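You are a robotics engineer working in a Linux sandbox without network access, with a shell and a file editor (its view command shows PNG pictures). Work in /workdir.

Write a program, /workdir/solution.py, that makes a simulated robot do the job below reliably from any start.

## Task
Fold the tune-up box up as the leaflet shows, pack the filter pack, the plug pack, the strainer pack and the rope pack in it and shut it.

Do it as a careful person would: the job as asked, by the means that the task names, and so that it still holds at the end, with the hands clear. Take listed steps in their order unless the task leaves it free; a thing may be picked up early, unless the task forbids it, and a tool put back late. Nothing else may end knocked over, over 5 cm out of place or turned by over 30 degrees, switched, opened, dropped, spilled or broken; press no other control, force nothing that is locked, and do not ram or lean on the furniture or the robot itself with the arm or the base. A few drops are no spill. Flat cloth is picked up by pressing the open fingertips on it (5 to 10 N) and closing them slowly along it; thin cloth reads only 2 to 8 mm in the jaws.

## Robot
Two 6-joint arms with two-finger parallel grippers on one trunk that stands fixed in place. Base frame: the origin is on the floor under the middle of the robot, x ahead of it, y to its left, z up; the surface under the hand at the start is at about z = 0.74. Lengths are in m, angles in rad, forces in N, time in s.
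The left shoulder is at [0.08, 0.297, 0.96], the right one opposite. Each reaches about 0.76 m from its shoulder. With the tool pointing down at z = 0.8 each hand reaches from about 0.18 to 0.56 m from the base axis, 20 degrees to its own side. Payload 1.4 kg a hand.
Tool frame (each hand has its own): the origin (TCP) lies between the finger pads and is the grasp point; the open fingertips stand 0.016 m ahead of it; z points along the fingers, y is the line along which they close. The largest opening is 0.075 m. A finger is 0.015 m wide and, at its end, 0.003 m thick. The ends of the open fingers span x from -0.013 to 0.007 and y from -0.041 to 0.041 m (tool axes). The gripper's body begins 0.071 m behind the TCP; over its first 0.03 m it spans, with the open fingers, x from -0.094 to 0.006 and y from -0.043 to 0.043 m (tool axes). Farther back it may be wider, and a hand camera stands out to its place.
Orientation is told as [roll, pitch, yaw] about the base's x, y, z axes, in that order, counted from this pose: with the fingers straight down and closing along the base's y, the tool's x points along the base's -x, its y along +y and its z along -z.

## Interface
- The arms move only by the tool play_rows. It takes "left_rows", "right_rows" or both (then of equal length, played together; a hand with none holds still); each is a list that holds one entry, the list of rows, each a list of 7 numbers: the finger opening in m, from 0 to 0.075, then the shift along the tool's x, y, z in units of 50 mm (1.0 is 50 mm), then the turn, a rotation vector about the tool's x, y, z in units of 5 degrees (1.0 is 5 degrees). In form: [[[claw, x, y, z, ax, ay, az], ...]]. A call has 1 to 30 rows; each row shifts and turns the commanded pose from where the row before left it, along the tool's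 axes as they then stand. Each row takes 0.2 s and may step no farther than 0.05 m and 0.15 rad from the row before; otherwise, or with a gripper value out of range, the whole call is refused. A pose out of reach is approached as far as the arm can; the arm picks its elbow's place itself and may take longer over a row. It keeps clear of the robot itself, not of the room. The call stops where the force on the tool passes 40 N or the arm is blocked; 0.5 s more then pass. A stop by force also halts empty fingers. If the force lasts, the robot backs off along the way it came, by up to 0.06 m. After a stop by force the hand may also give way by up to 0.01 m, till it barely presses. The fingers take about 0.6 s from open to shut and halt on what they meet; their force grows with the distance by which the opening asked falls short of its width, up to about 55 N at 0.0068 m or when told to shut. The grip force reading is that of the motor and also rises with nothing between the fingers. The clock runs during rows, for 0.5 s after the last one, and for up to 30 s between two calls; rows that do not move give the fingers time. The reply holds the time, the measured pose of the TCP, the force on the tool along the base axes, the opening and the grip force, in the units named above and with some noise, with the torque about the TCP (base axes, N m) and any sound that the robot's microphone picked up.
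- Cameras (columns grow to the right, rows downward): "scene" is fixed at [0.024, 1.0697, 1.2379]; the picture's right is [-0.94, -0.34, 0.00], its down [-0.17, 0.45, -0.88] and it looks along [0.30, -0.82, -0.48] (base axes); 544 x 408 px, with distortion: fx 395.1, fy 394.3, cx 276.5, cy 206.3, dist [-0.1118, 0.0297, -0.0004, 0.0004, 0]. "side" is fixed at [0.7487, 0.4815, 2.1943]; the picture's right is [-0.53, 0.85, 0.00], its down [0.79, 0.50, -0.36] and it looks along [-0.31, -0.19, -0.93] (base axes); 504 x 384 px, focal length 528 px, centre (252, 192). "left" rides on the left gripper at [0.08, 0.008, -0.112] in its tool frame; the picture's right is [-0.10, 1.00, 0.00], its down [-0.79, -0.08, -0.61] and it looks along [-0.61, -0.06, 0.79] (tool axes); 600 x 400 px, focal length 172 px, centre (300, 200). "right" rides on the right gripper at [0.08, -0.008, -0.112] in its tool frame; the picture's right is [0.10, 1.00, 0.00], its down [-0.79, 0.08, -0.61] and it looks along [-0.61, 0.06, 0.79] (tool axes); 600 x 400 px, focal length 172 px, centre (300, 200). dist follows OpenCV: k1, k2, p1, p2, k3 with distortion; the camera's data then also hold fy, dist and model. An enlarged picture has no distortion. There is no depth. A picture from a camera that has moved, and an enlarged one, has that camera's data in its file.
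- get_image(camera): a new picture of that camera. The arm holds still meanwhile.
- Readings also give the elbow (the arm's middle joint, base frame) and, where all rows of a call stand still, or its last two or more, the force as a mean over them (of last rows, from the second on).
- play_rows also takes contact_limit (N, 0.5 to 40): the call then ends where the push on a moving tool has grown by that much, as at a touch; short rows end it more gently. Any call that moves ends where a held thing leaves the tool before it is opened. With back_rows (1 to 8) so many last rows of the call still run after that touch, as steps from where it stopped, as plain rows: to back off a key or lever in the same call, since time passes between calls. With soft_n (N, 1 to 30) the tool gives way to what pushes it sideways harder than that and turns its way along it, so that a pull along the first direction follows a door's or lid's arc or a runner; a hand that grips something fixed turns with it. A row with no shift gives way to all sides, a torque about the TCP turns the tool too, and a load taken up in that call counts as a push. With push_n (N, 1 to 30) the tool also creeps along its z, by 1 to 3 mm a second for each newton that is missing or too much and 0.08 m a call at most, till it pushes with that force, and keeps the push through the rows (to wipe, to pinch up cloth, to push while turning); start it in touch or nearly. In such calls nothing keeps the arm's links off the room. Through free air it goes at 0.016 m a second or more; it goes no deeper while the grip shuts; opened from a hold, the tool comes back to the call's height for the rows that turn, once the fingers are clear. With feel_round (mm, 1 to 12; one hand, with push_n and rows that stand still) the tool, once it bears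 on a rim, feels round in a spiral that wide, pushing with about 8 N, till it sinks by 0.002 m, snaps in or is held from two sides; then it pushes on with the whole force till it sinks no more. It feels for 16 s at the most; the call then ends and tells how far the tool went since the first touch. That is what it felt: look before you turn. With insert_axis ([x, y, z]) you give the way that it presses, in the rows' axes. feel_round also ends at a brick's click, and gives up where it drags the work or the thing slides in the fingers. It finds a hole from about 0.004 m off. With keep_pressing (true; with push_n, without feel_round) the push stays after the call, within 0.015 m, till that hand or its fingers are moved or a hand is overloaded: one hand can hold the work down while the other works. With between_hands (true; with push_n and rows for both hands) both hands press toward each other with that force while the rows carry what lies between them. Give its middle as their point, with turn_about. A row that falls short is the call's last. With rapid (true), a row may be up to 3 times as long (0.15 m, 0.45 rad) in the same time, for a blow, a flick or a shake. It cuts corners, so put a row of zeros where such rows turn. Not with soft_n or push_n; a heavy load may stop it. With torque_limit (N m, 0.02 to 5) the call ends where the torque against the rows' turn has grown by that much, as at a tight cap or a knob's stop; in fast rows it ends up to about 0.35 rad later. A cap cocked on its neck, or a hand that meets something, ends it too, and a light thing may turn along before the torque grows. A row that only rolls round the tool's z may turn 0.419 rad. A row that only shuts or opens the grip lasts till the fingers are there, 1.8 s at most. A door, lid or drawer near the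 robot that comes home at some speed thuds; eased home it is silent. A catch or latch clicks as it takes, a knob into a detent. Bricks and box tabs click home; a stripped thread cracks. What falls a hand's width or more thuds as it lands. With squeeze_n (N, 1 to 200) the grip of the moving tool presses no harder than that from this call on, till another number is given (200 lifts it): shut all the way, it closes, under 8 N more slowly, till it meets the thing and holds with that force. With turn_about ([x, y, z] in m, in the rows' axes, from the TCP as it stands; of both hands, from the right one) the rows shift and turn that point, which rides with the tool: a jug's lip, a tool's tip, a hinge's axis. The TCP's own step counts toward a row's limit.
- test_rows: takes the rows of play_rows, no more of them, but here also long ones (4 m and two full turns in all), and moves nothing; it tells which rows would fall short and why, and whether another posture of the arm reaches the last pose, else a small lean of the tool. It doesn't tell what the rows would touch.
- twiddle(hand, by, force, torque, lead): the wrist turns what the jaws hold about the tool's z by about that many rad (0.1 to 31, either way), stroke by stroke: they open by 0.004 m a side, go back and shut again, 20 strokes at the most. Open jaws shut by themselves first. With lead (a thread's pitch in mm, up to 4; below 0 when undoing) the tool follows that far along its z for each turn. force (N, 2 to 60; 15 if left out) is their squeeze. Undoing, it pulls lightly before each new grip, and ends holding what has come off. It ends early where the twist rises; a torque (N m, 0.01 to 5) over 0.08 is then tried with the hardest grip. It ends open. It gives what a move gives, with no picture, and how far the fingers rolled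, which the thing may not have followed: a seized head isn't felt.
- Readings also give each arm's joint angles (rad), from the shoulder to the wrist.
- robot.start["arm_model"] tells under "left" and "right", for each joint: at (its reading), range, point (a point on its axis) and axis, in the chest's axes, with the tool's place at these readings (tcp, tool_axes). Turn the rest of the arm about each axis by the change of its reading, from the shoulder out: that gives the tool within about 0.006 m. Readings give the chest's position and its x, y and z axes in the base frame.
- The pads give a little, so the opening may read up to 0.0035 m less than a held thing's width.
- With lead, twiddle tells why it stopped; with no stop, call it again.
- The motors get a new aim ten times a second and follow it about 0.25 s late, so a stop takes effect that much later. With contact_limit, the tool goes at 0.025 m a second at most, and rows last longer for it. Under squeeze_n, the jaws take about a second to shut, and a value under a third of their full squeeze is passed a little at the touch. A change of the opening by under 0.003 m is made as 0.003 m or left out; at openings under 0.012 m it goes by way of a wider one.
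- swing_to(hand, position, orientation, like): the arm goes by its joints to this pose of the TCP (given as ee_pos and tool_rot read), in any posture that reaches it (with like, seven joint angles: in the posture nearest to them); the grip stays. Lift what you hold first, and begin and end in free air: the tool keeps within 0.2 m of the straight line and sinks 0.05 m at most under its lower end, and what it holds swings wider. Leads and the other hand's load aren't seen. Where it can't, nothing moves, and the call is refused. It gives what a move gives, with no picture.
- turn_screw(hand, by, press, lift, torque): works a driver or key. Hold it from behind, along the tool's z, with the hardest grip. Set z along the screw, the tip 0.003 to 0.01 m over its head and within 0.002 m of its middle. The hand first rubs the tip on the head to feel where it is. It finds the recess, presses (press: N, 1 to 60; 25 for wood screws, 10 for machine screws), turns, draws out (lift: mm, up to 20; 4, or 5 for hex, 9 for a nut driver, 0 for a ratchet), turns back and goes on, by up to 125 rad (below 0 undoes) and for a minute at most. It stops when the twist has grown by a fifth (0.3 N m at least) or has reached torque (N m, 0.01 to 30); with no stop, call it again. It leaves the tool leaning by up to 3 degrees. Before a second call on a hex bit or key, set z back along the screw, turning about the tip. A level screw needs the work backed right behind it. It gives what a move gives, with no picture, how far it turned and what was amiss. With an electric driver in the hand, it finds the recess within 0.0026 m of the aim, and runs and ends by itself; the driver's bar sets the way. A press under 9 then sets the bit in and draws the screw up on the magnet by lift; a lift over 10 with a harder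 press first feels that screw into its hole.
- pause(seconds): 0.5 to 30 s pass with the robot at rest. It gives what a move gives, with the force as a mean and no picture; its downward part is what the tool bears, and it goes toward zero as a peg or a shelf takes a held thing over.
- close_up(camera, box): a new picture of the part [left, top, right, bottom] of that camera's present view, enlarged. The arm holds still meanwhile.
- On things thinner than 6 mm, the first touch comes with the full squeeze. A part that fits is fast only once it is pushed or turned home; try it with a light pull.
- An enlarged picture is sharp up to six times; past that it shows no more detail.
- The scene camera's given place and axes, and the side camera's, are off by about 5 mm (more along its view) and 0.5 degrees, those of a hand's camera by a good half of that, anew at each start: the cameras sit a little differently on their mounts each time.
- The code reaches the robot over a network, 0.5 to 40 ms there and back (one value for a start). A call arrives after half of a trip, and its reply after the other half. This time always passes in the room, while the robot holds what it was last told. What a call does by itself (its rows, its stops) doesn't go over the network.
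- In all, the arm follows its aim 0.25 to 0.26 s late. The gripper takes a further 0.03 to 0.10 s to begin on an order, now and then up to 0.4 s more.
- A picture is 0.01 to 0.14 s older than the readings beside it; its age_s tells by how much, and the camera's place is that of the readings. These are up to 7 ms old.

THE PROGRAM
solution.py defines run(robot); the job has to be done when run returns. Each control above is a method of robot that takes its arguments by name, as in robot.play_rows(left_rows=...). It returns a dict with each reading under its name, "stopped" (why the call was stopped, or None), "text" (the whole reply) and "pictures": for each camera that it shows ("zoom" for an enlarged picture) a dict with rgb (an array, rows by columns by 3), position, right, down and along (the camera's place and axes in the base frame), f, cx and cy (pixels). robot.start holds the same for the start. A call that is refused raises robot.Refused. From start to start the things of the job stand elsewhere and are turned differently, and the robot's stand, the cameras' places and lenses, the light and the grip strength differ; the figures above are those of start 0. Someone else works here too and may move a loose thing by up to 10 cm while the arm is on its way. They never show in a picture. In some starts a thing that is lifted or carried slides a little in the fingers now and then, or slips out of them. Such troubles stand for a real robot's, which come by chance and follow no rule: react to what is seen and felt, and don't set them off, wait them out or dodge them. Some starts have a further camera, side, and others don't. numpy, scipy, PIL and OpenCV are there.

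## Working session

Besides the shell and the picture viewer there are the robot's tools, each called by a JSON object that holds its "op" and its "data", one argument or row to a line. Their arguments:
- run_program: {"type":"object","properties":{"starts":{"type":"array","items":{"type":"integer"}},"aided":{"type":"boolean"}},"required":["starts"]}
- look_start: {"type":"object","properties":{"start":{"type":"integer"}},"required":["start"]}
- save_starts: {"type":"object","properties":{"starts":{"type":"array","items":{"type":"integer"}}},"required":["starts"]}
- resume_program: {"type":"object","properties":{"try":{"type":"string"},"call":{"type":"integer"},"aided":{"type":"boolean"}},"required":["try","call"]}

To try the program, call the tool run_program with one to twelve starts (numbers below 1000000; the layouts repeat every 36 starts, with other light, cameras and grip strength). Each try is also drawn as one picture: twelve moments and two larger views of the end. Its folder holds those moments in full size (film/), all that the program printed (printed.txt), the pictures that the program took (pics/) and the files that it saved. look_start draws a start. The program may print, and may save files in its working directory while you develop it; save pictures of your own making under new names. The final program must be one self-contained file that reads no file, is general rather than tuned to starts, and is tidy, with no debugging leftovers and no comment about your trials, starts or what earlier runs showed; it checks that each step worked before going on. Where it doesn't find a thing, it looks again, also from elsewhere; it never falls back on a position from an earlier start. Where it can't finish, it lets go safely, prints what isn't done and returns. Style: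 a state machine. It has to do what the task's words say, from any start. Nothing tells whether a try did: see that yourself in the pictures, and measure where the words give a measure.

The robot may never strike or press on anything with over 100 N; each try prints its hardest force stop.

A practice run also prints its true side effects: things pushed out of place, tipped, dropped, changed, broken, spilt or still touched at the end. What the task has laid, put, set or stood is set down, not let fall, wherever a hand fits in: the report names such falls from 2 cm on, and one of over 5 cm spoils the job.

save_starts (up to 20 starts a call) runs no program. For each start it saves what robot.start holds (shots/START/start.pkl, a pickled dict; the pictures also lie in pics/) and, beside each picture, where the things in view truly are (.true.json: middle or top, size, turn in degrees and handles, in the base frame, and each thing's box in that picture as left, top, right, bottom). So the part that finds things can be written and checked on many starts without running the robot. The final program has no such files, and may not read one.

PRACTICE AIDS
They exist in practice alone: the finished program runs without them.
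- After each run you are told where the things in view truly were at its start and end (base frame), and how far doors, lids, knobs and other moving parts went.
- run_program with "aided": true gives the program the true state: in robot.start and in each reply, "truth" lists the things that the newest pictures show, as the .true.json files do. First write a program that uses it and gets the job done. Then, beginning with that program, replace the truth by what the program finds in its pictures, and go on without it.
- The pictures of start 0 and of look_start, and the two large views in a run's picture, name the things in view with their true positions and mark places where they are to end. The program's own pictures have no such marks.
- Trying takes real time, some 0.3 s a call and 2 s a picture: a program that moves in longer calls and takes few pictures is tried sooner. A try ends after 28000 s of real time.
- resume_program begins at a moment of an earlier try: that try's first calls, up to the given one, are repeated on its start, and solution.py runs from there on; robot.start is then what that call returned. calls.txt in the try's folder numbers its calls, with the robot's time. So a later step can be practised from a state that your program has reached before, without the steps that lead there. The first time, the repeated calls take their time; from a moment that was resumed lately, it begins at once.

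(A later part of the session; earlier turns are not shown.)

```bash
cd /workdir; sed -n 1,300p src/g_fold.py
```

```text
from f_zeyes import *


# ---------------------------------------------------------------- folding

TIP_POINT = np.array([1.0, 0.0, TIP])
TIP_CORNERS = cuboid((-6, 6), (-3, 3), (0,))
EVERYTHING = ("table", *PANELS)
FLAT = 6.0
STEEP = 39.0
HOVER = 6.0
EAR_PEAK = 148.0
FORK_ANGLE = 85.0
ARMS_APART = 20.0
BACK_AT_REST = 39.0
LOCKED = {"front": 90, "ridge": 80, "inner": 99, "near side": 90, "far side": 90, "near front ear": 90, "far front ear": 90}
SIDES = ("near side", "far side")
STATIONS = list(itertools.product(range(320, 521, 20), range(-50, 151, 25), range(-30, 31, 10)))

# The inner fingertip's way round the front crease: its place and its push (inward, upward), the hand's outward
# lean and its opening. The front wall stays short of upright, or it would wedge between the side walls.
FRONT_SWEEP = ((-124, 4, 0, 0, 35, 0), (-107, 3, 2, 0, 35, 0), (-100, 18, 2, 0, 35, 0), (-88, 38, 2, 0, 35, 0),
               (-72, 58, 2, 0, 35, 10), (-42, 79, 2, 0, 35, 30), (-9, 88, 2, -1, 35, 48), (18, 86, 1.5, -2, 35, 52),
               (34, 72, 0.5, -4, 28, 52), (37, 55, -1, -5, 18, 50), (32, 37, -3, -5, 8, 43), (23, 24, -3, -3, 0, 32),
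               (12, 18, -2, -1, 0, 19))
PALM_EDGE = np.array([-94.0, 0.0, -71.0])


def outward_of(crease):
    """The way from a crease to its panel's free edge, in the flat blank."""
    return np.cross(Z, PANELS[crease][2])


def width_of(crease):
    _, point, _, outline = PANELS[crease]
    return 58.3 if crease == "ridge" else ((outline - point[:2]) @ outward_of(crease)[:2]).max()


def spot_on(crease, along, out):
    """A point of the flat blank's underside, so far along a crease and out from it."""
    _, point, axis, _ = PANELS[crease]
    return (point + along * np.abs(axis) + out * outward_of(crease)) * (1, 1, 0)


class Straddle:
    """Open fingers astride a crease: the inner one stands on the flat card, the outer one beyond the free edge."""

    def __init__(self, estimate, hand, crease, along, side, pitch):
        self.estimate, self.hand, self.crease = estimate, hand, crease
        self.along, self.side, self.pitch = along, side, pitch
        self.place()

    def place(self):
        """Lays out the inner fingertip's spot: by the crease for a low panel, else as far from it as may be."""
        parent, _, axis, _ = PANELS[self.crease]
        F = self.estimate.frames()[parent]
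        angles = self.estimate.angles()
        self.angle = angles[self.crease] + angles["inner"] * (self.crease == "ridge")
        self.width = width_of(self.crease)
        span = self.width * cosd(0.88 * self.angle) + 5.5
        self.inset = 7.0 if self.angle < FLAT else 4.0 if self.angle < STEEP else min(0.85 * self.width, OPEN - span)
        self.gap = span + self.inset if self.angle < STEEP else OPEN
        self.point = apply(F, spot_on(self.crease, self.along, -self.inset) + CARD * Z)
        self.axis, self.out = F[:3, :3] @ axis, F[:3, :3] @ outward_of(self.crease)
        self.upright = aim(-Z, self.side * self.axis) @ rot(Y, self.pitch)
        self.outer_point = self.point + self.gap * self.out

    def inner_tip(self, gap):
        x = np.interp(self.pitch, (-5, 5), (-5, 7))
        return np.array([x, -np.sign(self.upright[:, 1] @ self.out) * gap / 2, TIP])

    def pose(self, roll, gap=None, height=0.0):
        return tip_pose(rot(self.axis, roll) @ self.upright, self.point + height * Z, self.inner_tip(gap or self.gap))

    def stand_at(self, T, gap):
        """Takes over the spot where the inner fingertip really stands."""
        self.point = apply(T, self.inner_tip(gap))

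    def stuck_gap(self, roll, first_roll=0.0):
        """The opening at a roll, while the free edge keeps the place on the outer pad that it had at first."""
        across = self.width * sind(self.angle - first_roll) + self.inset * (sind(roll) - sind(first_roll)) - CARD
        return self.inset * cosd(roll) + math.sqrt(max(self.width ** 2 - across ** 2, 0))


class Folder(Eyes):
    # -- choosing postures

    def low_panels(self):
        """The table and the panels that lie on it."""
        return ["table"] + [name for name, slab in zip(PANELS, panel_slabs(self.estimate.frames()))
                            if slab[:, 2].max() < TABLE_Z + 14]

    def floor_holds(self, hand, spots, blocks):
        """Ways to hold the floor down with closed fingers, each as (ease, cost, pose)."""
        box, low, holds = self.estimate.box(), self.low_panels(), []
        for (cost, spot), (tilt, R) in itertools.product(spots, leanings((0, 15, 28))):
            if R[1, 2] * side_of(hand) < 0.01 and self.inland(apply(box, (*spot, 0))) > 15:
                T = tip_pose(R, apply(box, (*spot, CARD)), TIP_POINT)
                holds.append((self.ease(hand, [T], 0, low, blocks), cost + 0.12 * tilt, T))
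        return holds

    def plan_together(self, hand, jobs, holds, what):
        """Picks a hold for the other hand and, for each job, one of its ways (ease, cost, balls, details)."""
        jobs = [[way for way in ways if way[0] >= 0] for ways in jobs]
        rated = []
        for ease, cost, T in sorted((hold for hold in holds if hold[0] >= 0), key=lambda hold: hold[1] - hold[0])[:60]:
            holder = coarse_balls(other(hand), T, 0)
            picks = []
            for ways in jobs:
                rooms = [min(ease, way[0], ball_gap(way[2], holder) - 12) for way in ways]
                picks.append(max(((room - way[1] if room >= 0 else -99.0, way[3]) for room, way in zip(rooms, ways)),
                                 key=lambda pick: pick[0], default=(-99.0, None)))
            rated.append((min(score for score, _ in picks) - cost, (T, [details for _, details in picks])))
        return self.best(rated, what)

    def way_through(self, hand, poses, gaps, touched, blocks, cost, details):
        ease = self.ease(hand, poses, max(gaps), touched, blocks)
        balls = np.vstack([coarse_balls(hand, T, gap) for T, gap in zip(poses, gaps)]) if ease >= 0 else None
        return ease, cost, balls, details

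    # -- holding the blank down

    def press(self, hand, R, point, force, **options):
        """Turns the tool about the point where it touches, and presses down there."""
        T = tip_pose(R, apply(self.where(hand), point), point)
        return self.go(hand, self.pushing(hand, T, -force * Z, point), **{"speed": 60.0, "settle": 1, **options})

    def bear_down(self, hand, T, force, point=TIP_POINT, within=1.5):
        """Sets a point of the fingers down at a pose, feels the touch and presses."""
        self.home_in(hand, shift(0, 0, HOVER + 4) @ T, within=within)
        free = np.clip(self.hands.force(hand)[2], 0, 4)
        for depth in (-3, 0, 3, 6, 9):
            self.go(hand, shift(0, 0, -depth) @ T, speed=25, settle=1)
            if self.hands.force(hand)[2] > 4.5 + free:
                break
        else:
            raise Trouble("the fingers found nothing to press on")
        self.note(f"#touched {depth}", hand)
        self.press(hand, T[:3, :3], point, force + 0.3 * (force - self.hands.force(hand)[2]))
        self.note("#pressed", hand)

    def hold_down(self, hand, T):
        self.bear_down(hand, self.hover_over(hand, T, 60, 0), 17, within=4)
        self.note("#hold", hand)

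    def lift_off(self, hand, height=60.0, gap=None):
        """Stops pressing, opens if asked to, and rises from where the hand really is."""
        T = shift(0, 0, 3) @ self.where(hand)
        self.go(hand, T, speed=120, settle=1)
        if gap is not None:
            self.hands.set_grip(hand, gap, squeeze_n=200)
        self.go(hand, shift(0, 0, height) @ T, speed=120)
        self.rebase(hand)

    # -- folding a panel up with one hand

    def plan_straddle(self, crease, hands=HANDS):
        blocks, rated = self.blocks(), []
        middle, span = (237, 25) if "wing" in crease else (0, 20 if crease == "ridge" else 50)
        for hand, side, pitch, along in itertools.product(hands, (-1, 1), (-20, -10, 0, 10, 20), (-span, 0, span)):
            p = Straddle(self.estimate, hand, crease, middle + along, side, pitch)
            if self.inland(p.point) > 12 and (p.angle >= FLAT or abs(self.inland(p.outer_point)) > 10):
                poses = [p.pose(-3, height=40), p.pose(-3, height=-8), p.pose(43, 62), p.pose(37, 13)]
                detour = apart(self.where(hand), p.pose(0))[1]
                rated.append((self.ease(hand, poses, OPEN, EVERYTHING, blocks, 20) - 0.25 * abs(pitch) - 0.02 * abs(along)
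                              - 0.03 * detour, p))
        return self.best(rated, "fold the " + crease)

    def roll_through(self, p, stages, force, grip=None, **options):
        """Takes the hand through (roll, opening) stages while its inner fingertip keeps pressing."""
        p.stand_at(self.where(p.hand), self.hands.gap(p.hand))
        aims = [self.pushing(p.hand, p.pose(roll, gap), -force * Z, p.inner_tip(gap)) for roll, gap in stages]
        self.go(p.hand, *aims, grip=grip or [gap for _, gap in stages], **{"speed": 45.0, "turn": 20.0, **options})
        self.note(f"#roll {stages[-1][0]}", p.hand)

    def level(self, p):
        """Rolls a hand that stands on its outer fingertip until the inner one bears most of the load."""
        aimed, middle = self.aimed(p.hand), apply(self.where(p.hand), p.inner_tip(0))
        for roll in np.arange(0.4, 6, 0.4):
            if np.dot(self.hands.reply[p.hand + "_wrist_torque"], p.axis) < 0:
                return
            self.go(p.hand, turn_about(middle, p.axis, roll) @ aimed, settle=1)
            self.note(f"#level {roll:.1f} lever {1000 * np.dot(self.hands.reply[p.hand + '_wrist_torque'], p.axis) / self.hands.force(p.hand)[2]:.0f}")

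    def prise(self, p):
        """Stands the outer finger on the table, squeezes the edge of a flat panel and rolls it up."""
        self.bear_down(p.hand, p.pose(-4.5), 22, p.inner_tip(-p.gap))
        self.level(p)
        missing = np.clip(22 - self.hands.force(p.hand)[2], 0, 9)
        self.go(p.hand, self.pushing(p.hand, self.aimed(p.hand), -missing * Z, p.inner_tip(0)), settle=1)
        self.go(p.hand, grip=p.width - 3, settle=3, squeeze_n=13)
        self.note("#shut", p.hand)
        if self.hands.gap(p.hand) > p.width - 1.5:
            self.roll_up(p, 0.0)

    def lever(self, p):
        """Takes a panel by its edge, which stands clear of the table or juts out over it."""
        roll = 0.0 if p.angle >= FLAT else -9.0
        self.bear_down(p.hand, p.pose(roll), 20, p.inner_tip(p.gap))
        self.roll_through(p, [(roll, p.stuck_gap(roll, roll))], 20, grip=0.55 * p.width, settle=3, squeeze_n=10)
        self.roll_up(p, roll)

    def roll_up(self, p, first_roll):
        """Rolls a panel up by its edge, which sticks to the outer finger, while the inner one is wedged in the crease.

        The wrist sinks from a roll of about ten degrees on, and the joints' friction then eats part of the push."""
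        p.stand_at(self.where(p.hand), self.hands.gap(p.hand))
        extra = 0.0
        for roll in (roll for roll in (-3, 5, 10, 15, 20, 26, 33, 40) if roll > first_roll):
            force, gap = np.interp(roll, (5, 12), (22, 27)), min(self.hands.gap(p.hand), p.stuck_gap(roll, first_roll))
            push = -(force + extra) * Z - 3 * p.out
            self.go(p.hand, self.pushing(p.hand, p.pose(roll, gap), push, p.inner_tip(gap)), grip=0.55 * p.width,
                    squeeze_n=15, speed=45, turn=14)
            extra = np.clip(extra + np.clip(0.7 * (force - self.hands.force(p.hand)[2]), -5, 4), -6, 9)
            self.note(f"#roll {roll}", p.hand)
        self.hands.pause(5)
        self.roll_through(p, [(37, OPEN)], 4, squeeze_n=200, settle=1)
        self.go(p.hand, p.pose(32, OPEN, 30), speed=100)

    def clamp(self, p, fully):
        """Bends a raised panel over with the outer finger: to a right angle, or as far as it goes."""
        roll = 35.0 if fully else 16.0
        self.bear_down(p.hand, p.pose(0), 16, p.inner_tip(OPEN))
        parallel = p.inset * cosd(roll) + 5
        self.roll_through(p, [(0, 66), (9, 54), (min(roll, 18), 0.5 * (54 + parallel))], 16, squeeze_n=14)
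        if fully:
            self.roll_through(p, [(roll, parallel)], 15)
            self.roll_through(p, [(roll, 13)], 15)
        self.hands.pause(10)
        self.note("held", p.hand)
        self.roll_through(p, [(roll, 48), (12, 68)], 8, squeeze_n=200)

    def bend(self, p):
        """One go at bending a panel farther over."""
        self.park(other(p.hand))
        self.travel(p.hand, p.pose(0, height=65), grip=p.gap)
        self.look(p.hand)
        p.place()
        self.hands.set_grip(p.hand, p.gap, squeeze_n=200)
        self.disturbed(p.crease)
        if p.angle >= STEEP:
            self.clamp(p, fully=p.crease != "flap")
        elif p.angle >= FLAT or self.inland(p.outer_point) < 0:
            self.lever(p)
        else:
            self.prise(p)
        self.go(p.hand, shift(0, 0, 25) @ self.where(p.hand), p.pose(0, OPEN, 70), grip=OPEN, speed=100, settle=1,
                squeeze_n=200)
        self.rebase(p.hand)
        self.look(p.hand)

    # -- moving the blank

    def take_wall(self, hand, grasp, gap, squeeze):
        """Grips a wall by its faces, at a pose given relative to the floor."""
        self.travel(hand, self.estimate.frames()["floor"] @ grasp @ shift(0, 0, -45), grip=gap)
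        self.look(hand)
        self.home_in(hand, self.estimate.frames()["floor"] @ grasp, within=2)
        self.hands.set_grip(hand, 0, squeeze_n=squeeze)
        self.note("#gripped", hand)
        if not 1.2 < self.hands.gap(hand) < 14:
            raise Trouble("the fingers missed the wall")

    def fits(self, place):
        """Whether the blank, as it is folded now, could lie at a place."""
        move = place @ inv(self.estimate.box())
        frames = self.estimate.frames()
        edges = apply(move, edge_points(frames))
        middles = [apply(move @ frames[name], point) for name, point in (("back", (0, 110, 0)), (self.estimate.lying_on, (0, 0, 0)))]
        return (min(map(self.inland, middles)) > 75
                and Blocks({**TRUNK, **self.things}).gaps(np.c_[edges, np.full(len(edges), 8.0)]).min() > 0)

    def plan_drag(self, goal):
        """Picks a hand and its grasp on a raised side wall, relative to the floor."""
        box, floor, angles, rated = self.estimate.box(), self.estimate.frames()["floor"], self.estimate.angles(), []
        if not all(self.fits(blend(box, goal, s)) for s in (1, 0.75, 0.5, 0.3)):
            raise NoRoom("something is in the blank's way")
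        blocks, upright = self.blocks(), floor[:3, :3].T @ box[:3, :3]
        walls = [wall for wall in SIDES if angles[wall] > 60]
        for hand, wall, along, side, pitch in itertools.product(HANDS, walls, (-40, 0, 40), (-1, 1), (-20, 0, 20)):
            point = apply(panel_frames(angles)[wall], spot_on(wall, along, 28) + CARD / 2 * Z)
            grasp = tip_pose(upright @ aim(-Z, side * Y) @ rot(Y, pitch), point, TIP_POINT)
            poses = [floor @ grasp @ shift(0, 0, -45), floor @ grasp]
            ease = min(self.ease(hand, poses, 30, [*SIDES, *self.low_panels()], blocks),
                       *(self.joint_room(hand, blend(box, goal, s) @ inv(box) @ floor @ grasp) - 5 for s in (0.5, 1)))
            rated.append((ease - 0.1 * abs(pitch) - 5 * (hand == "right") if ease >= 0 else -99, (hand, grasp)))
        return self.best(rated, "take hold of the blank")

    def drag(self, goal):
        """Takes a raised side wall by its faces and slides the blank to a new place."""
        hand, grasp = self.plan_drag(goal)
        self.park(other(hand))
        self.take_wall(hand, grasp, 36, 25)
        box = self.estimate.box()
        grasp = inv(box) @ self.where(hand)
        self.disturbed(*(SIDES if self.estimate.angles()["front"] < 60 else ()), drift=8)
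        self.go(hand, *[blend(box, goal, s) @ grasp for s in np.linspace(0, 1, 6)[1:]], speed=90, turn=20, settle=2)
        self.note("dragged", hand)
        self.estimate.move_box(self.where(hand) @ inv(grasp))
        self.go(hand, self.where(hand), grip=30, settle=2, squeeze_n=200)
```

```bash
cd /workdir; sed -n 301,600p src/g_fold.py
```

```text
        self.go(hand, self.where(hand) @ shift(0, 0, -60), speed=120, settle=1)
        self.rebase(hand)
        self.look(hand)

    def settle(self, plan, liked):
        """Returns a plan for a step. If there is none here, the blank is first moved to a place that has one,
        as near as may be to one of the liked places (x, y, yaw)."""
        try:
            return plan()
        except NoRoom:
            here = self.estimate.box()
        places = sorted(STATIONS, key=lambda place: min(np.linalg.norm(np.subtract(place, p) / (20, 45, 10)) for p in liked))
        places = (place for place in (planar(*p, TABLE_Z) for p in places) if self.fits(place))
        for place in itertools.islice(places, 24):
            try:
                self.plan_drag(place)
                self.estimate.move_box(place)
                self.fussiness = 2.0
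                plan()
            except NoRoom:
                continue
            finally:
                self.estimate.move_box(here)
                self.fussiness = 0.0
            self.drag(place)
            return plan()
        raise NoRoom("there is no place on the table for this step")

    def stroke(self, hand, T, way, force):
        """Sets the closed fingertips down at a pose and draws them along, pressing lightly."""
        self.home_in(hand, shift(0, 0, HOVER) @ T, within=2)
        aims = [self.pushing(hand, shift(s * way) @ T, -force * Z, TIP_POINT) for s in np.linspace(0, 1, 5)]
        self.go(hand, aims[0], speed=25, settle=1)
        self.note("pressed", hand)
        self.go(hand, *aims[1:], speed=50, settle=1)
        self.note("pulled", hand)
        self.lift_off(hand)

    def pull_in(self):
        """Stands the fingertips on the table behind the flat blank and draws it nearer by its edge."""
        box, blocks, rated = self.estimate.box(), self.blocks(), []
        length = min(max(box[0, 3] - 425, 40), self.inland(box[:3, 3]) - 125)
        way, spot = -(length + 12) * box[:3, 0], np.array([166.0, 70.0, 0.0])
        if length < 15 or not self.fits(shift(way) @ box):
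            raise NoRoom("no room to draw the blank nearer")
        inward = heading(arm_base("left") - apply(box, spot))
        for tilt, camera in itertools.product(range(0, 61, 6), (0, -25, 25)):
            T = tip_pose(leaning(tilt, inward, inward + camera), apply(box, spot), (7, 0, TIP))
            poses = [shift(0, 0, 50) @ T, T, shift(way) @ T]
            rated.append((self.ease("left", poses, 0, EVERYTHING, blocks, 6) - 0.1 * tilt - 0.02 * abs(camera), inv(box) @ T))
        T = self.best(rated, "reach behind the blank")
        self.park("right")
        self.travel("left", shift(0, 0, 50) @ box @ T, grip=0)
        self.look("left")
        self.stroke("left", self.estimate.box() @ T, way, 5)
        self.estimate.move_box(shift(way * length / (length + 12)) @ self.estimate.box())
        self.disturbed(drift=15)
        self.look("left")

    # -- turning the ears in

    def touching(self, R, angles, panel, spot):
        """The pose in which the closed fingers touch a panel's outer face at a spot, or else its free edge."""
        F = self.estimate.frames(changes=angles)[panel]
        normal = -F[:3, 2]
        T = tip_pose(R, apply(F, spot) - normal * (TIP_CORNERS @ R.T @ normal).min(), TIP_POINT)
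        away = normal if normal[2] > 0.5 else unit(normal * (1, 1, 0))
        slab = Blocks({panel: panel_block(panel, F)})
        balls = finger_balls(T, 0)
        step = 0.0
        while (depth := -slab.gaps(balls + np.r_[step * away, 0])[0]) > 0.5:
            step += depth
        return shift(step * away) @ T

    def ear_pose(self, ear, R, angle):
        side = PANELS[ear][0]
        spot = spot_on(ear, np.sign(PANELS[side][1][0]) * 120, 45)
        return self.touching(R, {ear: angle, side: FORK_ANGLE}, ear, spot)

    def fork_poses(self, side, end):
        """Poses in which the fingers stand on the floor at one end of a side wall, with the wall between them."""
        _, point, axis, _ = PANELS[side]
        for along, camera, pitch in itertools.product((36, 48, 60), (-1, 1), (-32, -22, -12, 0, 12, 22, 32)):
            R = rot(axis, FORK_ANGLE - 90) @ aim(-Z, camera * Y) @ rot(Y, pitch)
            tip = (np.interp(pitch, (-5, 5), (-5, 7)), 0, TIP)
            yield 0.1 * abs(pitch), self.estimate.box() @ tip_pose(R, (point[0], end * along, CARD), tip)

    def ear_ways(self, hand, ear):
        """Tool orientations to push an ear with."""
        side, angles, ways = PANELS[ear][0], (-20, 0, 35, 70, 110, EAR_PEAK), []
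        blocks = [self.blocks({ear: max(a, 0), side: FORK_ANGLE}) for a in angles]
        touched = [ear, *self.low_panels()]
        for tilt, R in leanings((0, 14, 26)):
            if posture(hand, self.ear_pose(ear, R, 90))[1] > 5:
                poses = [self.ear_pose(ear, R, a) for a in angles]
                ways.append(self.way_through(hand, poses, [0] * len(poses), touched, blocks, 0.1 * tilt, R))
        return ways

    def hover_over(self, hand, T, height, grip):
        """Goes above a pose on the box and looks; returns the pose, corrected by what was seen."""
        on_box = inv(self.estimate.box()) @ T
        self.travel(hand, shift(0, 0, height) @ T, grip=grip)
        self.look(hand)
        return self.estimate.box() @ on_box

    def fork(self, hand, T):
        """Keeps a side wall upright between the fingers and presses the blank down."""
        T = self.hover_over(hand, T, 72, 36)
        self.go(hand, shift(0, 0, 20) @ T, shift(0, 0, HOVER) @ T, grip=[36, 24], speed=70)
        self.hands.set_grip(hand, 5)
        self.bear_down(hand, T, 17, within=4)
        self.note("#fork", hand)

    def push_ear(self, hand, ear, R):
        self.hover_over(hand, self.ear_pose(ear, R, self.estimate.angles()[ear] - 22), 50, 0)
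        self.disturbed(ear, PANELS[ear][0])
        poses = [self.ear_pose(ear, R, a) for a in np.linspace(self.estimate.angles()[ear] - 22, EAR_PEAK, 9)]
        self.go(hand, *poses, speed=70, settle=1)
        self.note("peak", hand)
        self.hands.pause(8)
        back = [self.ear_pose(ear, R, a) for a in np.linspace(EAR_PEAK, 60, 4)[1:]]
        self.go(hand, *back, shift(0, 0, 50) @ back[-1], speed=100)

    def plan_back_ear(self, ear):
        side, touched = PANELS[ear][0], [PANELS[ear][0], *self.low_panels()]
        blocks = self.blocks({ear: EAR_PEAK, side: FORK_ANGLE})
        holds = [(self.ease("right", [T, shift(0, 0, 50) @ T], 30, touched, blocks), cost, T)
                 for cost, T in self.fork_poses(side, -1) if self.inland(apply(T, TIP_POINT)) > 4]
        ways = self.ear_ways("left", ear) if any(hold[0] >= 0 for hold in holds) else []
        return self.plan_together("left", [ways], holds, "turn the " + ear + " in")

    def turn_back_ear(self, ear, hold, turns):
        """The right hand keeps the side wall from tipping in, which would jam the ear on the card below."""
        self.park("left")
        self.fork("right", hold)
        self.push_ear("left", ear, turns[0])
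        self.lift_off("right", 70, gap=30)
        self.look("left")

    def plan_front_ear(self, ear):
        spots = [(0.04 * abs(u) + 0.04 * (60 - v), (u, v)) for u in (-35, 0, 35) for v in (20, 50)]
        ways = self.ear_ways("right", ear)
        holds = self.floor_holds("left", spots, self.blocks({ear: 140})) if any(way[0] >= 0 for way in ways) else []
        return self.plan_together("right", [ways], holds, "turn the " + ear + " in")

    def turn_front_ear(self, ear, hold, turns):
        """The back ears now prop the side walls, so the left hand only holds the floor."""
        self.park("right")
        self.hold_down("left", hold)
        self.push_ear("right", ear, turns[0])
        self.lift_off("left", 70)
        self.look("right")

    # -- rolling the front wall over

    def front_path(self):
        """Stages (pose, opening, push) in which the inner fingertip raises the front wall and wraps the inner wall
        round the ears, while the outer finger comes to back the front wall."""
        box = self.estimate.box()
        return [(box @ tip_pose(rot(X, lean) @ aim(-Z, -X), (-40, w - 86.6, z), (1, gap / 2, TIP)), gap, box[:3, 1:3] @ push)
                for w, z, *push, lean, gap in FRONT_SWEEP]

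    def palm_on_ridge(self):
        """The pose in which the fingers enclose the front wall and the palm's edge rests on it."""
        return self.estimate.box() @ tip_pose(rot(Y, 24) @ aim(-Z, -X), (68, -83.3, 57), PALM_EDGE)

    def plan_front(self):
        touched = ["front", "ridge", "inner", "near front ear", "far front ear", *self.low_panels()]
        blocks = self.blocks({"front": 90, "ridge": 90, "inner": 90})
        poses, gaps, _ = zip(*self.front_path())
        ease, cost, balls, _ = self.way_through("right", poses, gaps, touched, blocks, 0.0, None)
        if ease >= 0:
            ease = min(ease, self.joint_room("right", shift(0, 10, -10) @ self.palm_on_ridge()) - 16 - self.fussiness)
            balls = np.vstack([balls, coarse_balls("right", self.palm_on_ridge(), 13)]) + (0, 0, 0, 10)
        spots = [(0.1 * abs(u + 35), (u, v)) for u in (-35, -10) for v in (35, 55)]
        return self.plan_together("right", [[(ease, cost, balls, None)]], self.floor_holds("left", spots, blocks),
                                  "roll the front wall over")[0]

    def sweep(self, T, gap, push):
        self.go("right", self.pushing("right", T, push, (1, gap / 2, TIP)), grip=gap, settle=1, speed=50, turn=20, squeeze_n=20)

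    def lock_front(self):
        """Presses the ridge down with the palm and works the inner wall to and fro until its tabs click in."""
        hand = "right"
        self.hands.set_grip(hand, 0, squeeze_n=25)
        self.note("shut", hand)
        self.hands.set_grip(hand, 13, squeeze_n=200)
        T, inward = self.palm_on_ridge(), self.estimate.box()[:3, 1]
        T = shift(inward * ((apply(self.where(hand), TIP_POINT) - apply(T, TIP_POINT)) @ inward)) @ T
        self.go(hand, shift(0, 0, 8) @ T, speed=40, turn=15, settle=1)
        for depth in (0, 4, 8, 12):
            self.go(hand, shift(0, 0, -depth) @ T, speed=25, settle=1)
            self.note(f"down {depth}", hand)
            if self.hands.heard_click or self.hands.force(hand)[2] > 14:
                break
        for force in (22, 26, 28, 30, 30, 32):
            for act in (lambda: self.press(hand, T[:3, :3], PALM_EDGE, force),
                        lambda: self.hands.set_grip(hand, 0, squeeze_n=30),
                        lambda: self.hands.set_grip(hand, 13, squeeze_n=200)):
                if self.hands.heard_click:
                    return
                act()
                self.note("work", hand)

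    def roll_front(self, hold):
        """Returns whether the tabs clicked in and the wall stays upright."""
        self.park("right")
        self.hold_down("left", hold)
        self.travel("right", shift(0, 0, 50) @ self.front_path()[0][0], grip=0)
        self.look("right")
        path = self.front_path()
        self.disturbed("front", "ridge")
        self.hands.heard_click = False
        self.home_in("right", path[0][0], within=2)
        for stage in path[1:]:
            self.sweep(*stage)
        self.lock_front()
        if self.hands.heard_click:
            self.assume(LOCKED)
            self.unsure = {"front"}
        self.go("right", shift(0, 0, 10) @ self.where("right"), grip=16, speed=60, squeeze_n=200)
        self.go("right", shift(0, 0, 10) @ self.front_path()[-1][0], speed=60, turn=20)
        self.lift_off("right", 60, gap=30 if self.hands.heard_click else 16)
        self.lift_off("left", 70)
        self.look("left")
        return self.hands.heard_click and self.estimate.angles()["front"] > 80

    # -- folding the back wall up, with the lid on the table

    def tilt(self):
        return self.estimate.angles()["back"] if self.estimate.lying_on == "back" else 0.0

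    def tipped(self, tilt):
        return {"lying on": "back", "back": tilt}

    def plan_rock(self, *plans):
        """Picks a grasp on a side wall and the first of the lists of tilts that the arm can follow."""
        rated = []
        for rank, plan in enumerate(plans):
            tilts = (self.tilt(), *plan)
            floors = [self.estimate.frames(changes=self.tipped(tilt))["floor"] for tilt in tilts]
            blocks = [self.blocks(self.tipped(tilt)) for tilt in (tilts[0], *tilts, tilts[-1])]
            for u, v, z, side, pitch in itertools.product((-96.5, 96.5), (-25, 0, 25), (27, 35), (-1, 1), range(0, 41, 4)):
                grasp = tip_pose(aim(-Z, side * Y) @ rot(Y, side * pitch), (u, v, z), TIP_POINT)
                poses = [F @ grasp for F in floors]
                poses = [poses[0] @ shift(0, 0, -45), *poses, poses[-1] @ shift(0, 0, -45)]
                rated.append((self.ease("left", poses, 20, SIDES, blocks, 8) - 0.2 * z - 8 * rank, (grasp, plan)))
        return self.best(rated, "tip the tray")

    def rock(self, grasp, tilts):
        """Takes the tray by a side wall and tips it about the back crease."""
        hand = "left"
        self.park(other(hand))
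        self.take_wall(hand, grasp, 30, 45)
        grasp = inv(self.estimate.frames()["floor"]) @ self.where(hand)
        pivot = apply(inv(grasp), PANELS["back"][1])
        self.disturbed(drift=8)
        for a, b in zip((self.tilt(), *tilts), tilts):
            floors = [self.estimate.frames(changes=self.tipped(t))["floor"] for t in np.linspace(a, b, 2 + int(abs(b - a) / 6))]
            self.go(hand, *[self.pushing(hand, F @ grasp, -2 * Z, pivot) for F in floors], speed=60, turn=18, settle=2)
            self.note(f"tilt {b}", hand)
            if b > a:
                self.estimate.lying_on = "back"
                self.assume({"back": BACK_AT_REST}, 6.0)
                self.hands.pause(10)
        self.go(hand, self.where(hand), grip=30, settle=2, squeeze_n=200)
        self.note("opened", hand)
        self.go(hand, self.where(hand) @ shift(0, 0, -45), speed=100)
        self.rebase(hand)
        if tilts[-1] <= 0:
            self.estimate.lying_on = "floor"
            self.disturbed("back")
        self.look(hand)
```

```bash
cd /workdir; cat src/h_shut.py src/i_pack.py
```

```text
from g_fold import *


# ---------------------------------------------------------------- shutting the lid

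RIDGE_TOP = (-82.5, 56.0)
LID_HALF_SHUT = 50.0
LID_TAKEN = 62.0
TUCK = ((63, 85), (64, 102), (66, 113), (72, 113), (77, 110))       # lid and flap while the flap goes in
SHUT = {"back": 89, "lid": 92, "flap": 88, "near wing": 90, "far wing": 90, "near back ear": 90, "far back ear": 90}
FRONT_WALL = ["front", "ridge", "inner", "near front ear", "far front ear"]


class Closer(Folder):
    def lid_pose(self, way, lid, back=90.0):
        """Closed fingers on the lid: the farther it is shut, the nearer to its hinge."""
        R, u = way
        spot = spot_on("lid", u, np.interp(lid, (15, LID_HALF_SHUT), (135, 45)))
        return self.touching(R, {"back": back, "lid": lid}, "lid", spot)

    def back_pose(self, way, back=90.0):
        R, u = way
        return self.touching(R, {"back": back}, "back", spot_on("back", u, 36))

    def corner_pose(self, way, lid, flap):
        """The pose and opening with one fingertip on the lid and the other on its flap."""
        side, pitch = way
        frames = self.estimate.frames(changes={"back": 90, "lid": lid, "flap": flap})
        tips = [apply(frames[panel], spot_on("flap", 0, out)) for panel, out in (("lid", -24), ("flap", 28))]
        along = frames["floor"][:3, 0]
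        R = aim(np.cross(tips[0] - tips[1], along), side * along) @ rot(Y, pitch)
        return tip_pose(R, np.mean(tips, 0), TIP_POINT), np.linalg.norm(tips[0] - tips[1])

    def ridge_pose(self, way):
        R = self.corner_pose(way, 90, 50)[0][:3, :3]
        return tip_pose(R, apply(self.estimate.box(), (0, *RIDGE_TOP)), TIP_POINT)

    def plan_shutting(self):
        """How the left hand pushes lid and back wall, and how the right one holds the front wall and the flap."""
        angles, yaw = self.estimate.angles(), heading(self.estimate.box()[:, 0])
        stages = [(angles["lid"], angles["back"]), (angles["lid"], 90), (30, 90), (LID_HALF_SHUT, 90)]
        blocks = [self.blocks({"lid": lid, "back": back}) for lid, back in stages]
        pushes, tucks = [], []
        for u, tilt, aside, camera in itertools.product((-30, 0), (30, 40), (-30, 0, 30), range(0, 360, 30)):
            way = leaning(tilt, yaw + 90 + aside, camera), u
            if posture("left", self.back_pose(way))[1] > 5:
                poses = [self.lid_pose(way, *stage) for stage in stages] + [self.back_pose(way)]
                ease = self.ease("left", poses, 0, ["back", "lid", "flap"], blocks + blocks[-1:])
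                pushes.append((ease, 0.05 * abs(u) + 0.03 * abs(aside), coarse_balls("left", poses[-2], 0), way))
        stages = ((LID_TAKEN, 55), TUCK[2], TUCK[-1], (91, -15))
        blocks = [self.blocks({"back": 90, "lid": lid, "flap": max(flap, 90 * (lid > 90))}) for lid, flap in stages]
        for way in itertools.product((-1, 1), (-20, -10, 0, 10, 20)):
            poses = [self.corner_pose(way, *stage)[0] for stage in stages] + [self.ridge_pose(way)]
            ease = self.ease("right", poses, 40, ["flap", "lid", *FRONT_WALL], blocks + blocks[-1:])
            if min(self.joint_room("right", T) for T in self.way_to_corner(way)[0]) > 8:
                tucks.append((ease, 0.15 * abs(way[1]), coarse_balls("right", poses[0], 55), way))
        rooms = [(min(a[0], b[0], ball_gap(a[2], b[2]) - ARMS_APART), a, b) for a in pushes for b in tucks]
        return self.best([(room - a[1] - b[1], (a[3], b[3])) for room, a, b in rooms if room >= 0], "shut the lid")

    def lower_lid(self, push, tuck):
        """The right hand holds the front wall while the left one raises the back wall and brings the wings in."""
        self.park("left")
        self.travel("right", shift(0, 0, 35) @ self.ridge_pose(tuck), grip=0)
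        self.look("right")
        self.bear_down("right", self.ridge_pose(tuck), 10)
        self.note("holding", "right")
        angles = self.estimate.angles()
        self.travel("left", self.lid_pose(push, angles["lid"], angles["back"] - 9) @ shift(0, 0, -30), grip=0)
        self.look("left")
        angles = self.estimate.angles()
        first = min(angles["lid"], LID_HALF_SHUT)
        self.disturbed("back", "lid", "flap")
        self.go("left", *[self.lid_pose(push, angles["lid"], back) for back in np.linspace(angles["back"] - 9, 90, 7)],
                *[self.lid_pose(push, lid) for lid in np.linspace(first, LID_HALF_SHUT, 8)], speed=70, settle=1)
        self.note("swept", "left")
        self.assume({"back": 90, "lid": LID_HALF_SHUT})

    def way_to_corner(self, tuck):
        """The right hand's poses from the front wall up round the flap, then along with the lid's corner; its opening."""
        T, gap = self.corner_pose(tuck, LID_TAKEN, np.clip(self.estimate.angles()["flap"] - 10, 50, 80))
        corners = [apply(self.estimate.frames(changes={"back": 90, "lid": lid})["lid"], PANELS["flap"][1])
                   for lid in np.linspace(LID_HALF_SHUT - 14, LID_TAKEN, 5)]
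        arc = [shift(corner - corners[-1]) @ T for corner in corners]
        aside = shift(-60 * self.estimate.box()[:3, 1]) @ self.ridge_pose(tuck)
        return [shift(0, 0, 20) @ aside, shift(0, 0, 100) @ aside, shift(0, 0, 15) @ arc[0]], arc, gap

    def take_corner(self, push, tuck):
        """The right hand takes the lid over at its flap, and the left one moves behind the back wall."""
        rise, arc, gap = self.way_to_corner(tuck)
        self.go("right", shift(0, 0, 12) @ self.where("right"), *rise, grip=[0, 0, gap, gap], speed=90, squeeze_n=200)
        self.rebase("right")
        self.go("right", *arc, speed=50, settle=1)
        self.note("taken", "left", "right")
        away = shift(0, 0, -22)
        self.go("left", self.where("left") @ away, self.back_pose(push, 70) @ away @ away, self.back_pose(push, 70),
                self.back_pose(push), speed=60, settle=1)
        self.note("backed", "left", "right")

    def tuck_flap(self, push, tuck):
        """Both hands make up for what the soft joints give way to the flap's spring."""
        extra = {hand: np.zeros(3) for hand in HANDS}
        for lid, flap in TUCK:
            T, gap = self.corner_pose(tuck, lid, flap)
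            goals = {"left": self.back_pose(push), "right": T}
            for _ in range(3):
                self.move({h: [shift(extra[h]) @ goals[h]] for h in HANDS}, grips={"right": gap}, speed=30, turn=20, settle=1)
                short = {h: apply(goals[h], TIP_POINT) - apply(self.where(h), TIP_POINT) for h in HANDS}
                self.note(f"tuck {lid} {flap} x={extra['left'][1]:.0f},{extra['right'][1]:.0f},{extra['right'][2]:.0f}", "left", "right")
                if max(map(np.linalg.norm, short.values())) < 2.0:
                    break
                extra = {h: np.clip(extra[h] + 0.9 * short[h], -20, 20) for h in HANDS}

    def press_home(self, push, tuck):
        for lid, flap in ((78, 70), (80, 25), (86, 0), (91, -15)):
            T, gap = self.corner_pose(tuck, lid, flap)
            self.move({"left": [self.back_pose(push)], "right": [T]}, grips={"right": gap}, speed=30, turn=20, settle=1)
            self.note(f"press {lid}", "left", "right")
        self.hands.pause(5)
        self.note("home", "right")
        self.lift_off("right")
        self.go("left", self.back_pose(push, 70), self.back_pose(push, 70) @ shift(0, 0, -60), speed=80)

    def shut(self, push, tuck):
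        self.lower_lid(push, tuck)
        self.take_corner(push, tuck)
        self.tuck_flap(push, tuck)
        self.press_home(push, tuck)
        self.assume(SHUT)
from h_shut import *


# ---------------------------------------------------------------- packing

SEATS = {"filter": (25, -34, 0), "plug": (-57, -22, 90), "strainer": (-40, 51, 0), "rope": (40, 38, 0)}
PACK_SQUEEZE = 12.0
CARRY_HEIGHT = 68.0
WORK_AREAS = ((530, -290), (610, -170))        # far and right bounds of the room that the folding takes


def pack_balls(name, pose):
    """Balls that fill a pack."""
    half = half_size(name)
    radius = half.min()
    along, across = (np.linspace(radius - h, h - radius, math.ceil(h / radius)) for h in half[:2])
    return np.array([(*apply(pose, (a, b, 0)), radius + 1) for a in along for b in across])


def grasps_on(name):
    """Poses of the tool across a pack, each with its pitch."""
    return [(pitch, tip_pose(aim(-Z, side * X) @ rot(Y, pitch), (0, 0, 17 - half_size(name)[2]), (-3, 0, 6)))
            for side in (-1, 1) for pitch in range(-48, 37, 12)]


def is_clear_of_walls(name, pose, margin):
    """Whether a pack, at a pose in the box, leaves room for the lid's wings and flap."""
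    u, v, _ = apply(pose, CORNERS * half_size(name)).T
    return np.abs(u).max() <= 88 - margin and v.min() >= -75 + margin and v.max() <= 82 - margin


class Packer(Closer):
    def is_seated(self, name):
        return name in self.packed and is_clear_of_walls(name, self.packed[name][0], 0)

    def is_free(self, name, pose, margin, blocks):
        """Whether a pack could lie there, over the table and clear of everything else."""
        balls = pack_balls(name, pose)
        gaps = [gap for n, gap in zip(blocks.names, blocks.gaps(balls)) if n != name]
        return min(map(self.inland, balls)) > 30 and min(gaps, default=99) > margin

    def seats(self, name):
        """Free places in the box: the planned one, or else the nearest others."""
        planned, box = SEATS[name], self.estimate.box()
        others = Blocks({n: block for n, block in self.blocks().blocks.items() if n in PACK_SIZES or n == "lid"})
        places = sorted(itertools.product(range(-70, 71, 7), range(-56, 64, 7), (0, 90)), key=lambda p: math.dist(p, planned))
        poses = (planar(*place, CARD + half_size(name)[2]) for place in (planned, *places))
        free = (box @ pose for pose in poses if is_clear_of_walls(name, pose, 6) and self.is_free(name, box @ pose, 6, others))
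        return [pose @ planar(0, 0, turn) for pose in itertools.islice(free, 8) for turn in (0, 180)]

    def parking_places(self, name):
        """Free places to the right of the work, the farthest first."""
        blocks = self.blocks()
        poses = (planar(x, y, yaw, TABLE_Z + half_size(name)[2]) for y in range(-480, -219, 25) for x in range(250, 611, 20)
                 for yaw in (0, 180, 90, 270))
        return [pose for pose in poses if not self.is_in_the_way(name, pose) and self.is_free(name, pose, 38, blocks)]

    @staticmethod
    def is_in_the_way(name, pose):
        x, y, _ = apply(pose, CORNERS * half_size(name)).T
        return any(x.min() < far and y.max() > right for far, right in WORK_AREAS)

    def plan_setting_down(self, hand, name, grasp, goals, blocks):
        """The first goal that the hand reaches with ease, else the easiest, as (ease, goal)."""
        rated = []
        for rank, goal in enumerate(goals):
            poses = [goal @ grasp, shift(0, 0, CARRY_HEIGHT) @ goal @ grasp]
            ease = self.ease(hand, poses, PACK_SIZES[name][1] + 6, [name, "table", "floor"], blocks, 5)
            rated.append((ease - 4 * (rank // 2) / len(goals), goal))
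            if ease >= 5:
                break
        return max(rated, key=lambda option: option[0], default=(-99.0, None))

    def plan_packing(self):
        """Makes sure that the right hand reaches all the seats, and that the lid can then be shut."""
        for name in PACK_SIZES:
            goals, blocks = self.seats(name)[:2], self.blocks()
            self.best([self.plan_setting_down("right", name, grasp, goals, blocks) for pitch, grasp in grasps_on(name)
                       if abs(pitch) <= 24], f"pack the {name} pack")
        self.plan_shutting()

    def plan_taking(self, name, goals):
        """Picks a hand, a grasp and an opening that also serve for one of the goals."""
        pose, half = self.pose_of(name), half_size(name)
        blocks, rated = self.blocks(), []
        for hand, (pitch, grasp) in itertools.product(HANDS, grasps_on(name)):
            poses = [pose @ grasp, shift(0, 0, CARRY_HEIGHT) @ pose @ grasp]
            for spare in (26, 14):
                gap = min(OPEN, 2 * half[1] + spare)
                ease = self.ease(hand, poses, gap, [name, "floor"], blocks, 4)
                if ease >= 0:
                    ease += self.plan_setting_down(hand, name, grasp, goals, blocks)[0]
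                    rated.append((ease + 0.3 * spare - 0.05 * abs(pitch) - 4 * (hand == "left"), (hand, grasp, gap)))
                    break
        return self.best(rated, f"take the {name} pack")

    def take(self, name, hand, grasp, gap):
        self.park(other(hand))
        self.travel(hand, shift(0, 0, 58) @ self.pose_of(name) @ grasp, grip=gap)
        self.see_pack(hand, name, self.pose_of(name))
        T = self.pose_of(name) @ grasp
        self.home_in(hand, shift(0, 0, 32) @ T, within=2)
        if self.go(hand, T, settle=1, contact_limit=15):
            raise Trouble(f"the fingers met something beside the {name} pack")
        self.hands.set_grip(hand, 0, squeeze_n=PACK_SQUEEZE)
        self.note("#took " + name, hand)
        self.held = hand, name, inv(self.pose_of(name)) @ self.where(hand)
        self.forget(name)
        self.check_hold()
        self.go(hand, shift(0, 0, CARRY_HEIGHT) @ self.where(hand), speed=100)
        self.check_hold()

    def holds_pack(self):
        return self.held is not None and abs(self.hands.gap(self.held[0]) - PACK_SIZES[self.held[1]][1]) < 7

    def check_hold(self):
        if not self.holds_pack():
            raise Trouble(f"the {self.held[1]} pack is not in the fingers")

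    def set_down(self, goals, in_box):
        """Carries the held pack to one of the goals, lowers it until it bears, and lets go."""
        hand, name, grasp = self.held
        goal = self.best([self.plan_setting_down(hand, name, grasp, goals, self.blocks())], f"set the {name} pack down")
        box = self.estimate.box()
        self.travel(hand, shift(0, 0, CARRY_HEIGHT) @ goal @ grasp, load=pack_balls(name, inv(grasp)), speed=120)
        self.check_hold()
        if in_box:
            self.look(hand)
            goal = self.estimate.box() @ inv(box) @ goal
        grasp = self.see_held(hand, name, grasp)
        for height, within in ((58, 2), (32, 1.5)) if in_box else ((32, 4),):
            self.home_in(hand, shift(0, 0, height) @ goal @ grasp, within=within)
            self.check_hold()
        stopped = self.go(hand, shift(0, 0, -12) @ goal @ grasp, settle=1, contact_limit=10)
        height = (self.where(hand) @ inv(grasp))[2, 3] - goal[2, 3]
        self.note(f"#down {name} {height:.1f}", hand)
        if height > 10 or (height < -9 and not stopped):
            raise Trouble(f"the {name} pack did not come to rest where it should")
        self.go(hand, shift(0, 0, 2) @ self.where(hand), grip=PACK_SIZES[name][1] + 7, settle=1, squeeze_n=200)
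        self.held = None
        self.put(name, goal)
        self.go(hand, shift(0, 0, 75) @ self.where(hand), speed=80)
        self.spot_packs(hand, [name])

    def plan_fetching(self, name):
        """Picks a hand, a pose of its closed fingertips on a pack, and a pull toward its shoulder."""
        pose, blocks, rated = self.pose_of(name), self.blocks(), []
        top = apply(pose, half_size(name) * Z)
        for hand in HANDS:
            outward = heading(top - arm_base(hand))
            pulls = [(length * (rot(Z, outward + aside) @ -X), length * cosd(aside))
                     for aside in range(-60, 61, 20) for length in (70, 110, 150)]
            pulls = [(pull, gain) for pull, gain in pulls
                     if all(self.is_free(name, shift(s * pull) @ pose, 5 + 20 * s, blocks) for s in (0.25, 0.5, 0.75, 1))]
            for tilt, camera in itertools.product((15, 30, 40, 50, 58, 65), (-100, -75, -50, 0, 50, 75, 100)):
                T = tip_pose(leaning(tilt, outward + 180, outward + 180 + camera), top, TIP_POINT)
                ease = self.ease(hand, [T, shift(0, 0, 40) @ T], 0, [name], blocks, 12)
                for pull, gain in pulls if ease >= 0 else ():
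                    along = self.ease(hand, [shift(s * pull) @ T for s in (0.5, 1)], 0, [name], blocks)
                    rated.append((min(ease, along) + 0.1 * gain - 0.1 * tilt - 15 * (hand == "left"), (hand, T, pull)))
        return self.best(rated, f"reach the {name} pack")

    def fetch(self, name, hand, T, pull):
        """Slides a pack that can't be gripped where it lies."""
        pose = self.pose_of(name)
        self.park(other(hand))
        self.travel(hand, shift(0, 0, 40) @ T, grip=0)
        self.see_pack(hand, name, pose)
        self.stroke(hand, shift(self.pose_of(name)[:3, 3] - pose[:3, 3]) @ T, pull, 6)
        self.put(name, shift(pull) @ self.pose_of(name))
        if self.spot_packs(hand, [name]):
            self.find_packs([name])
```

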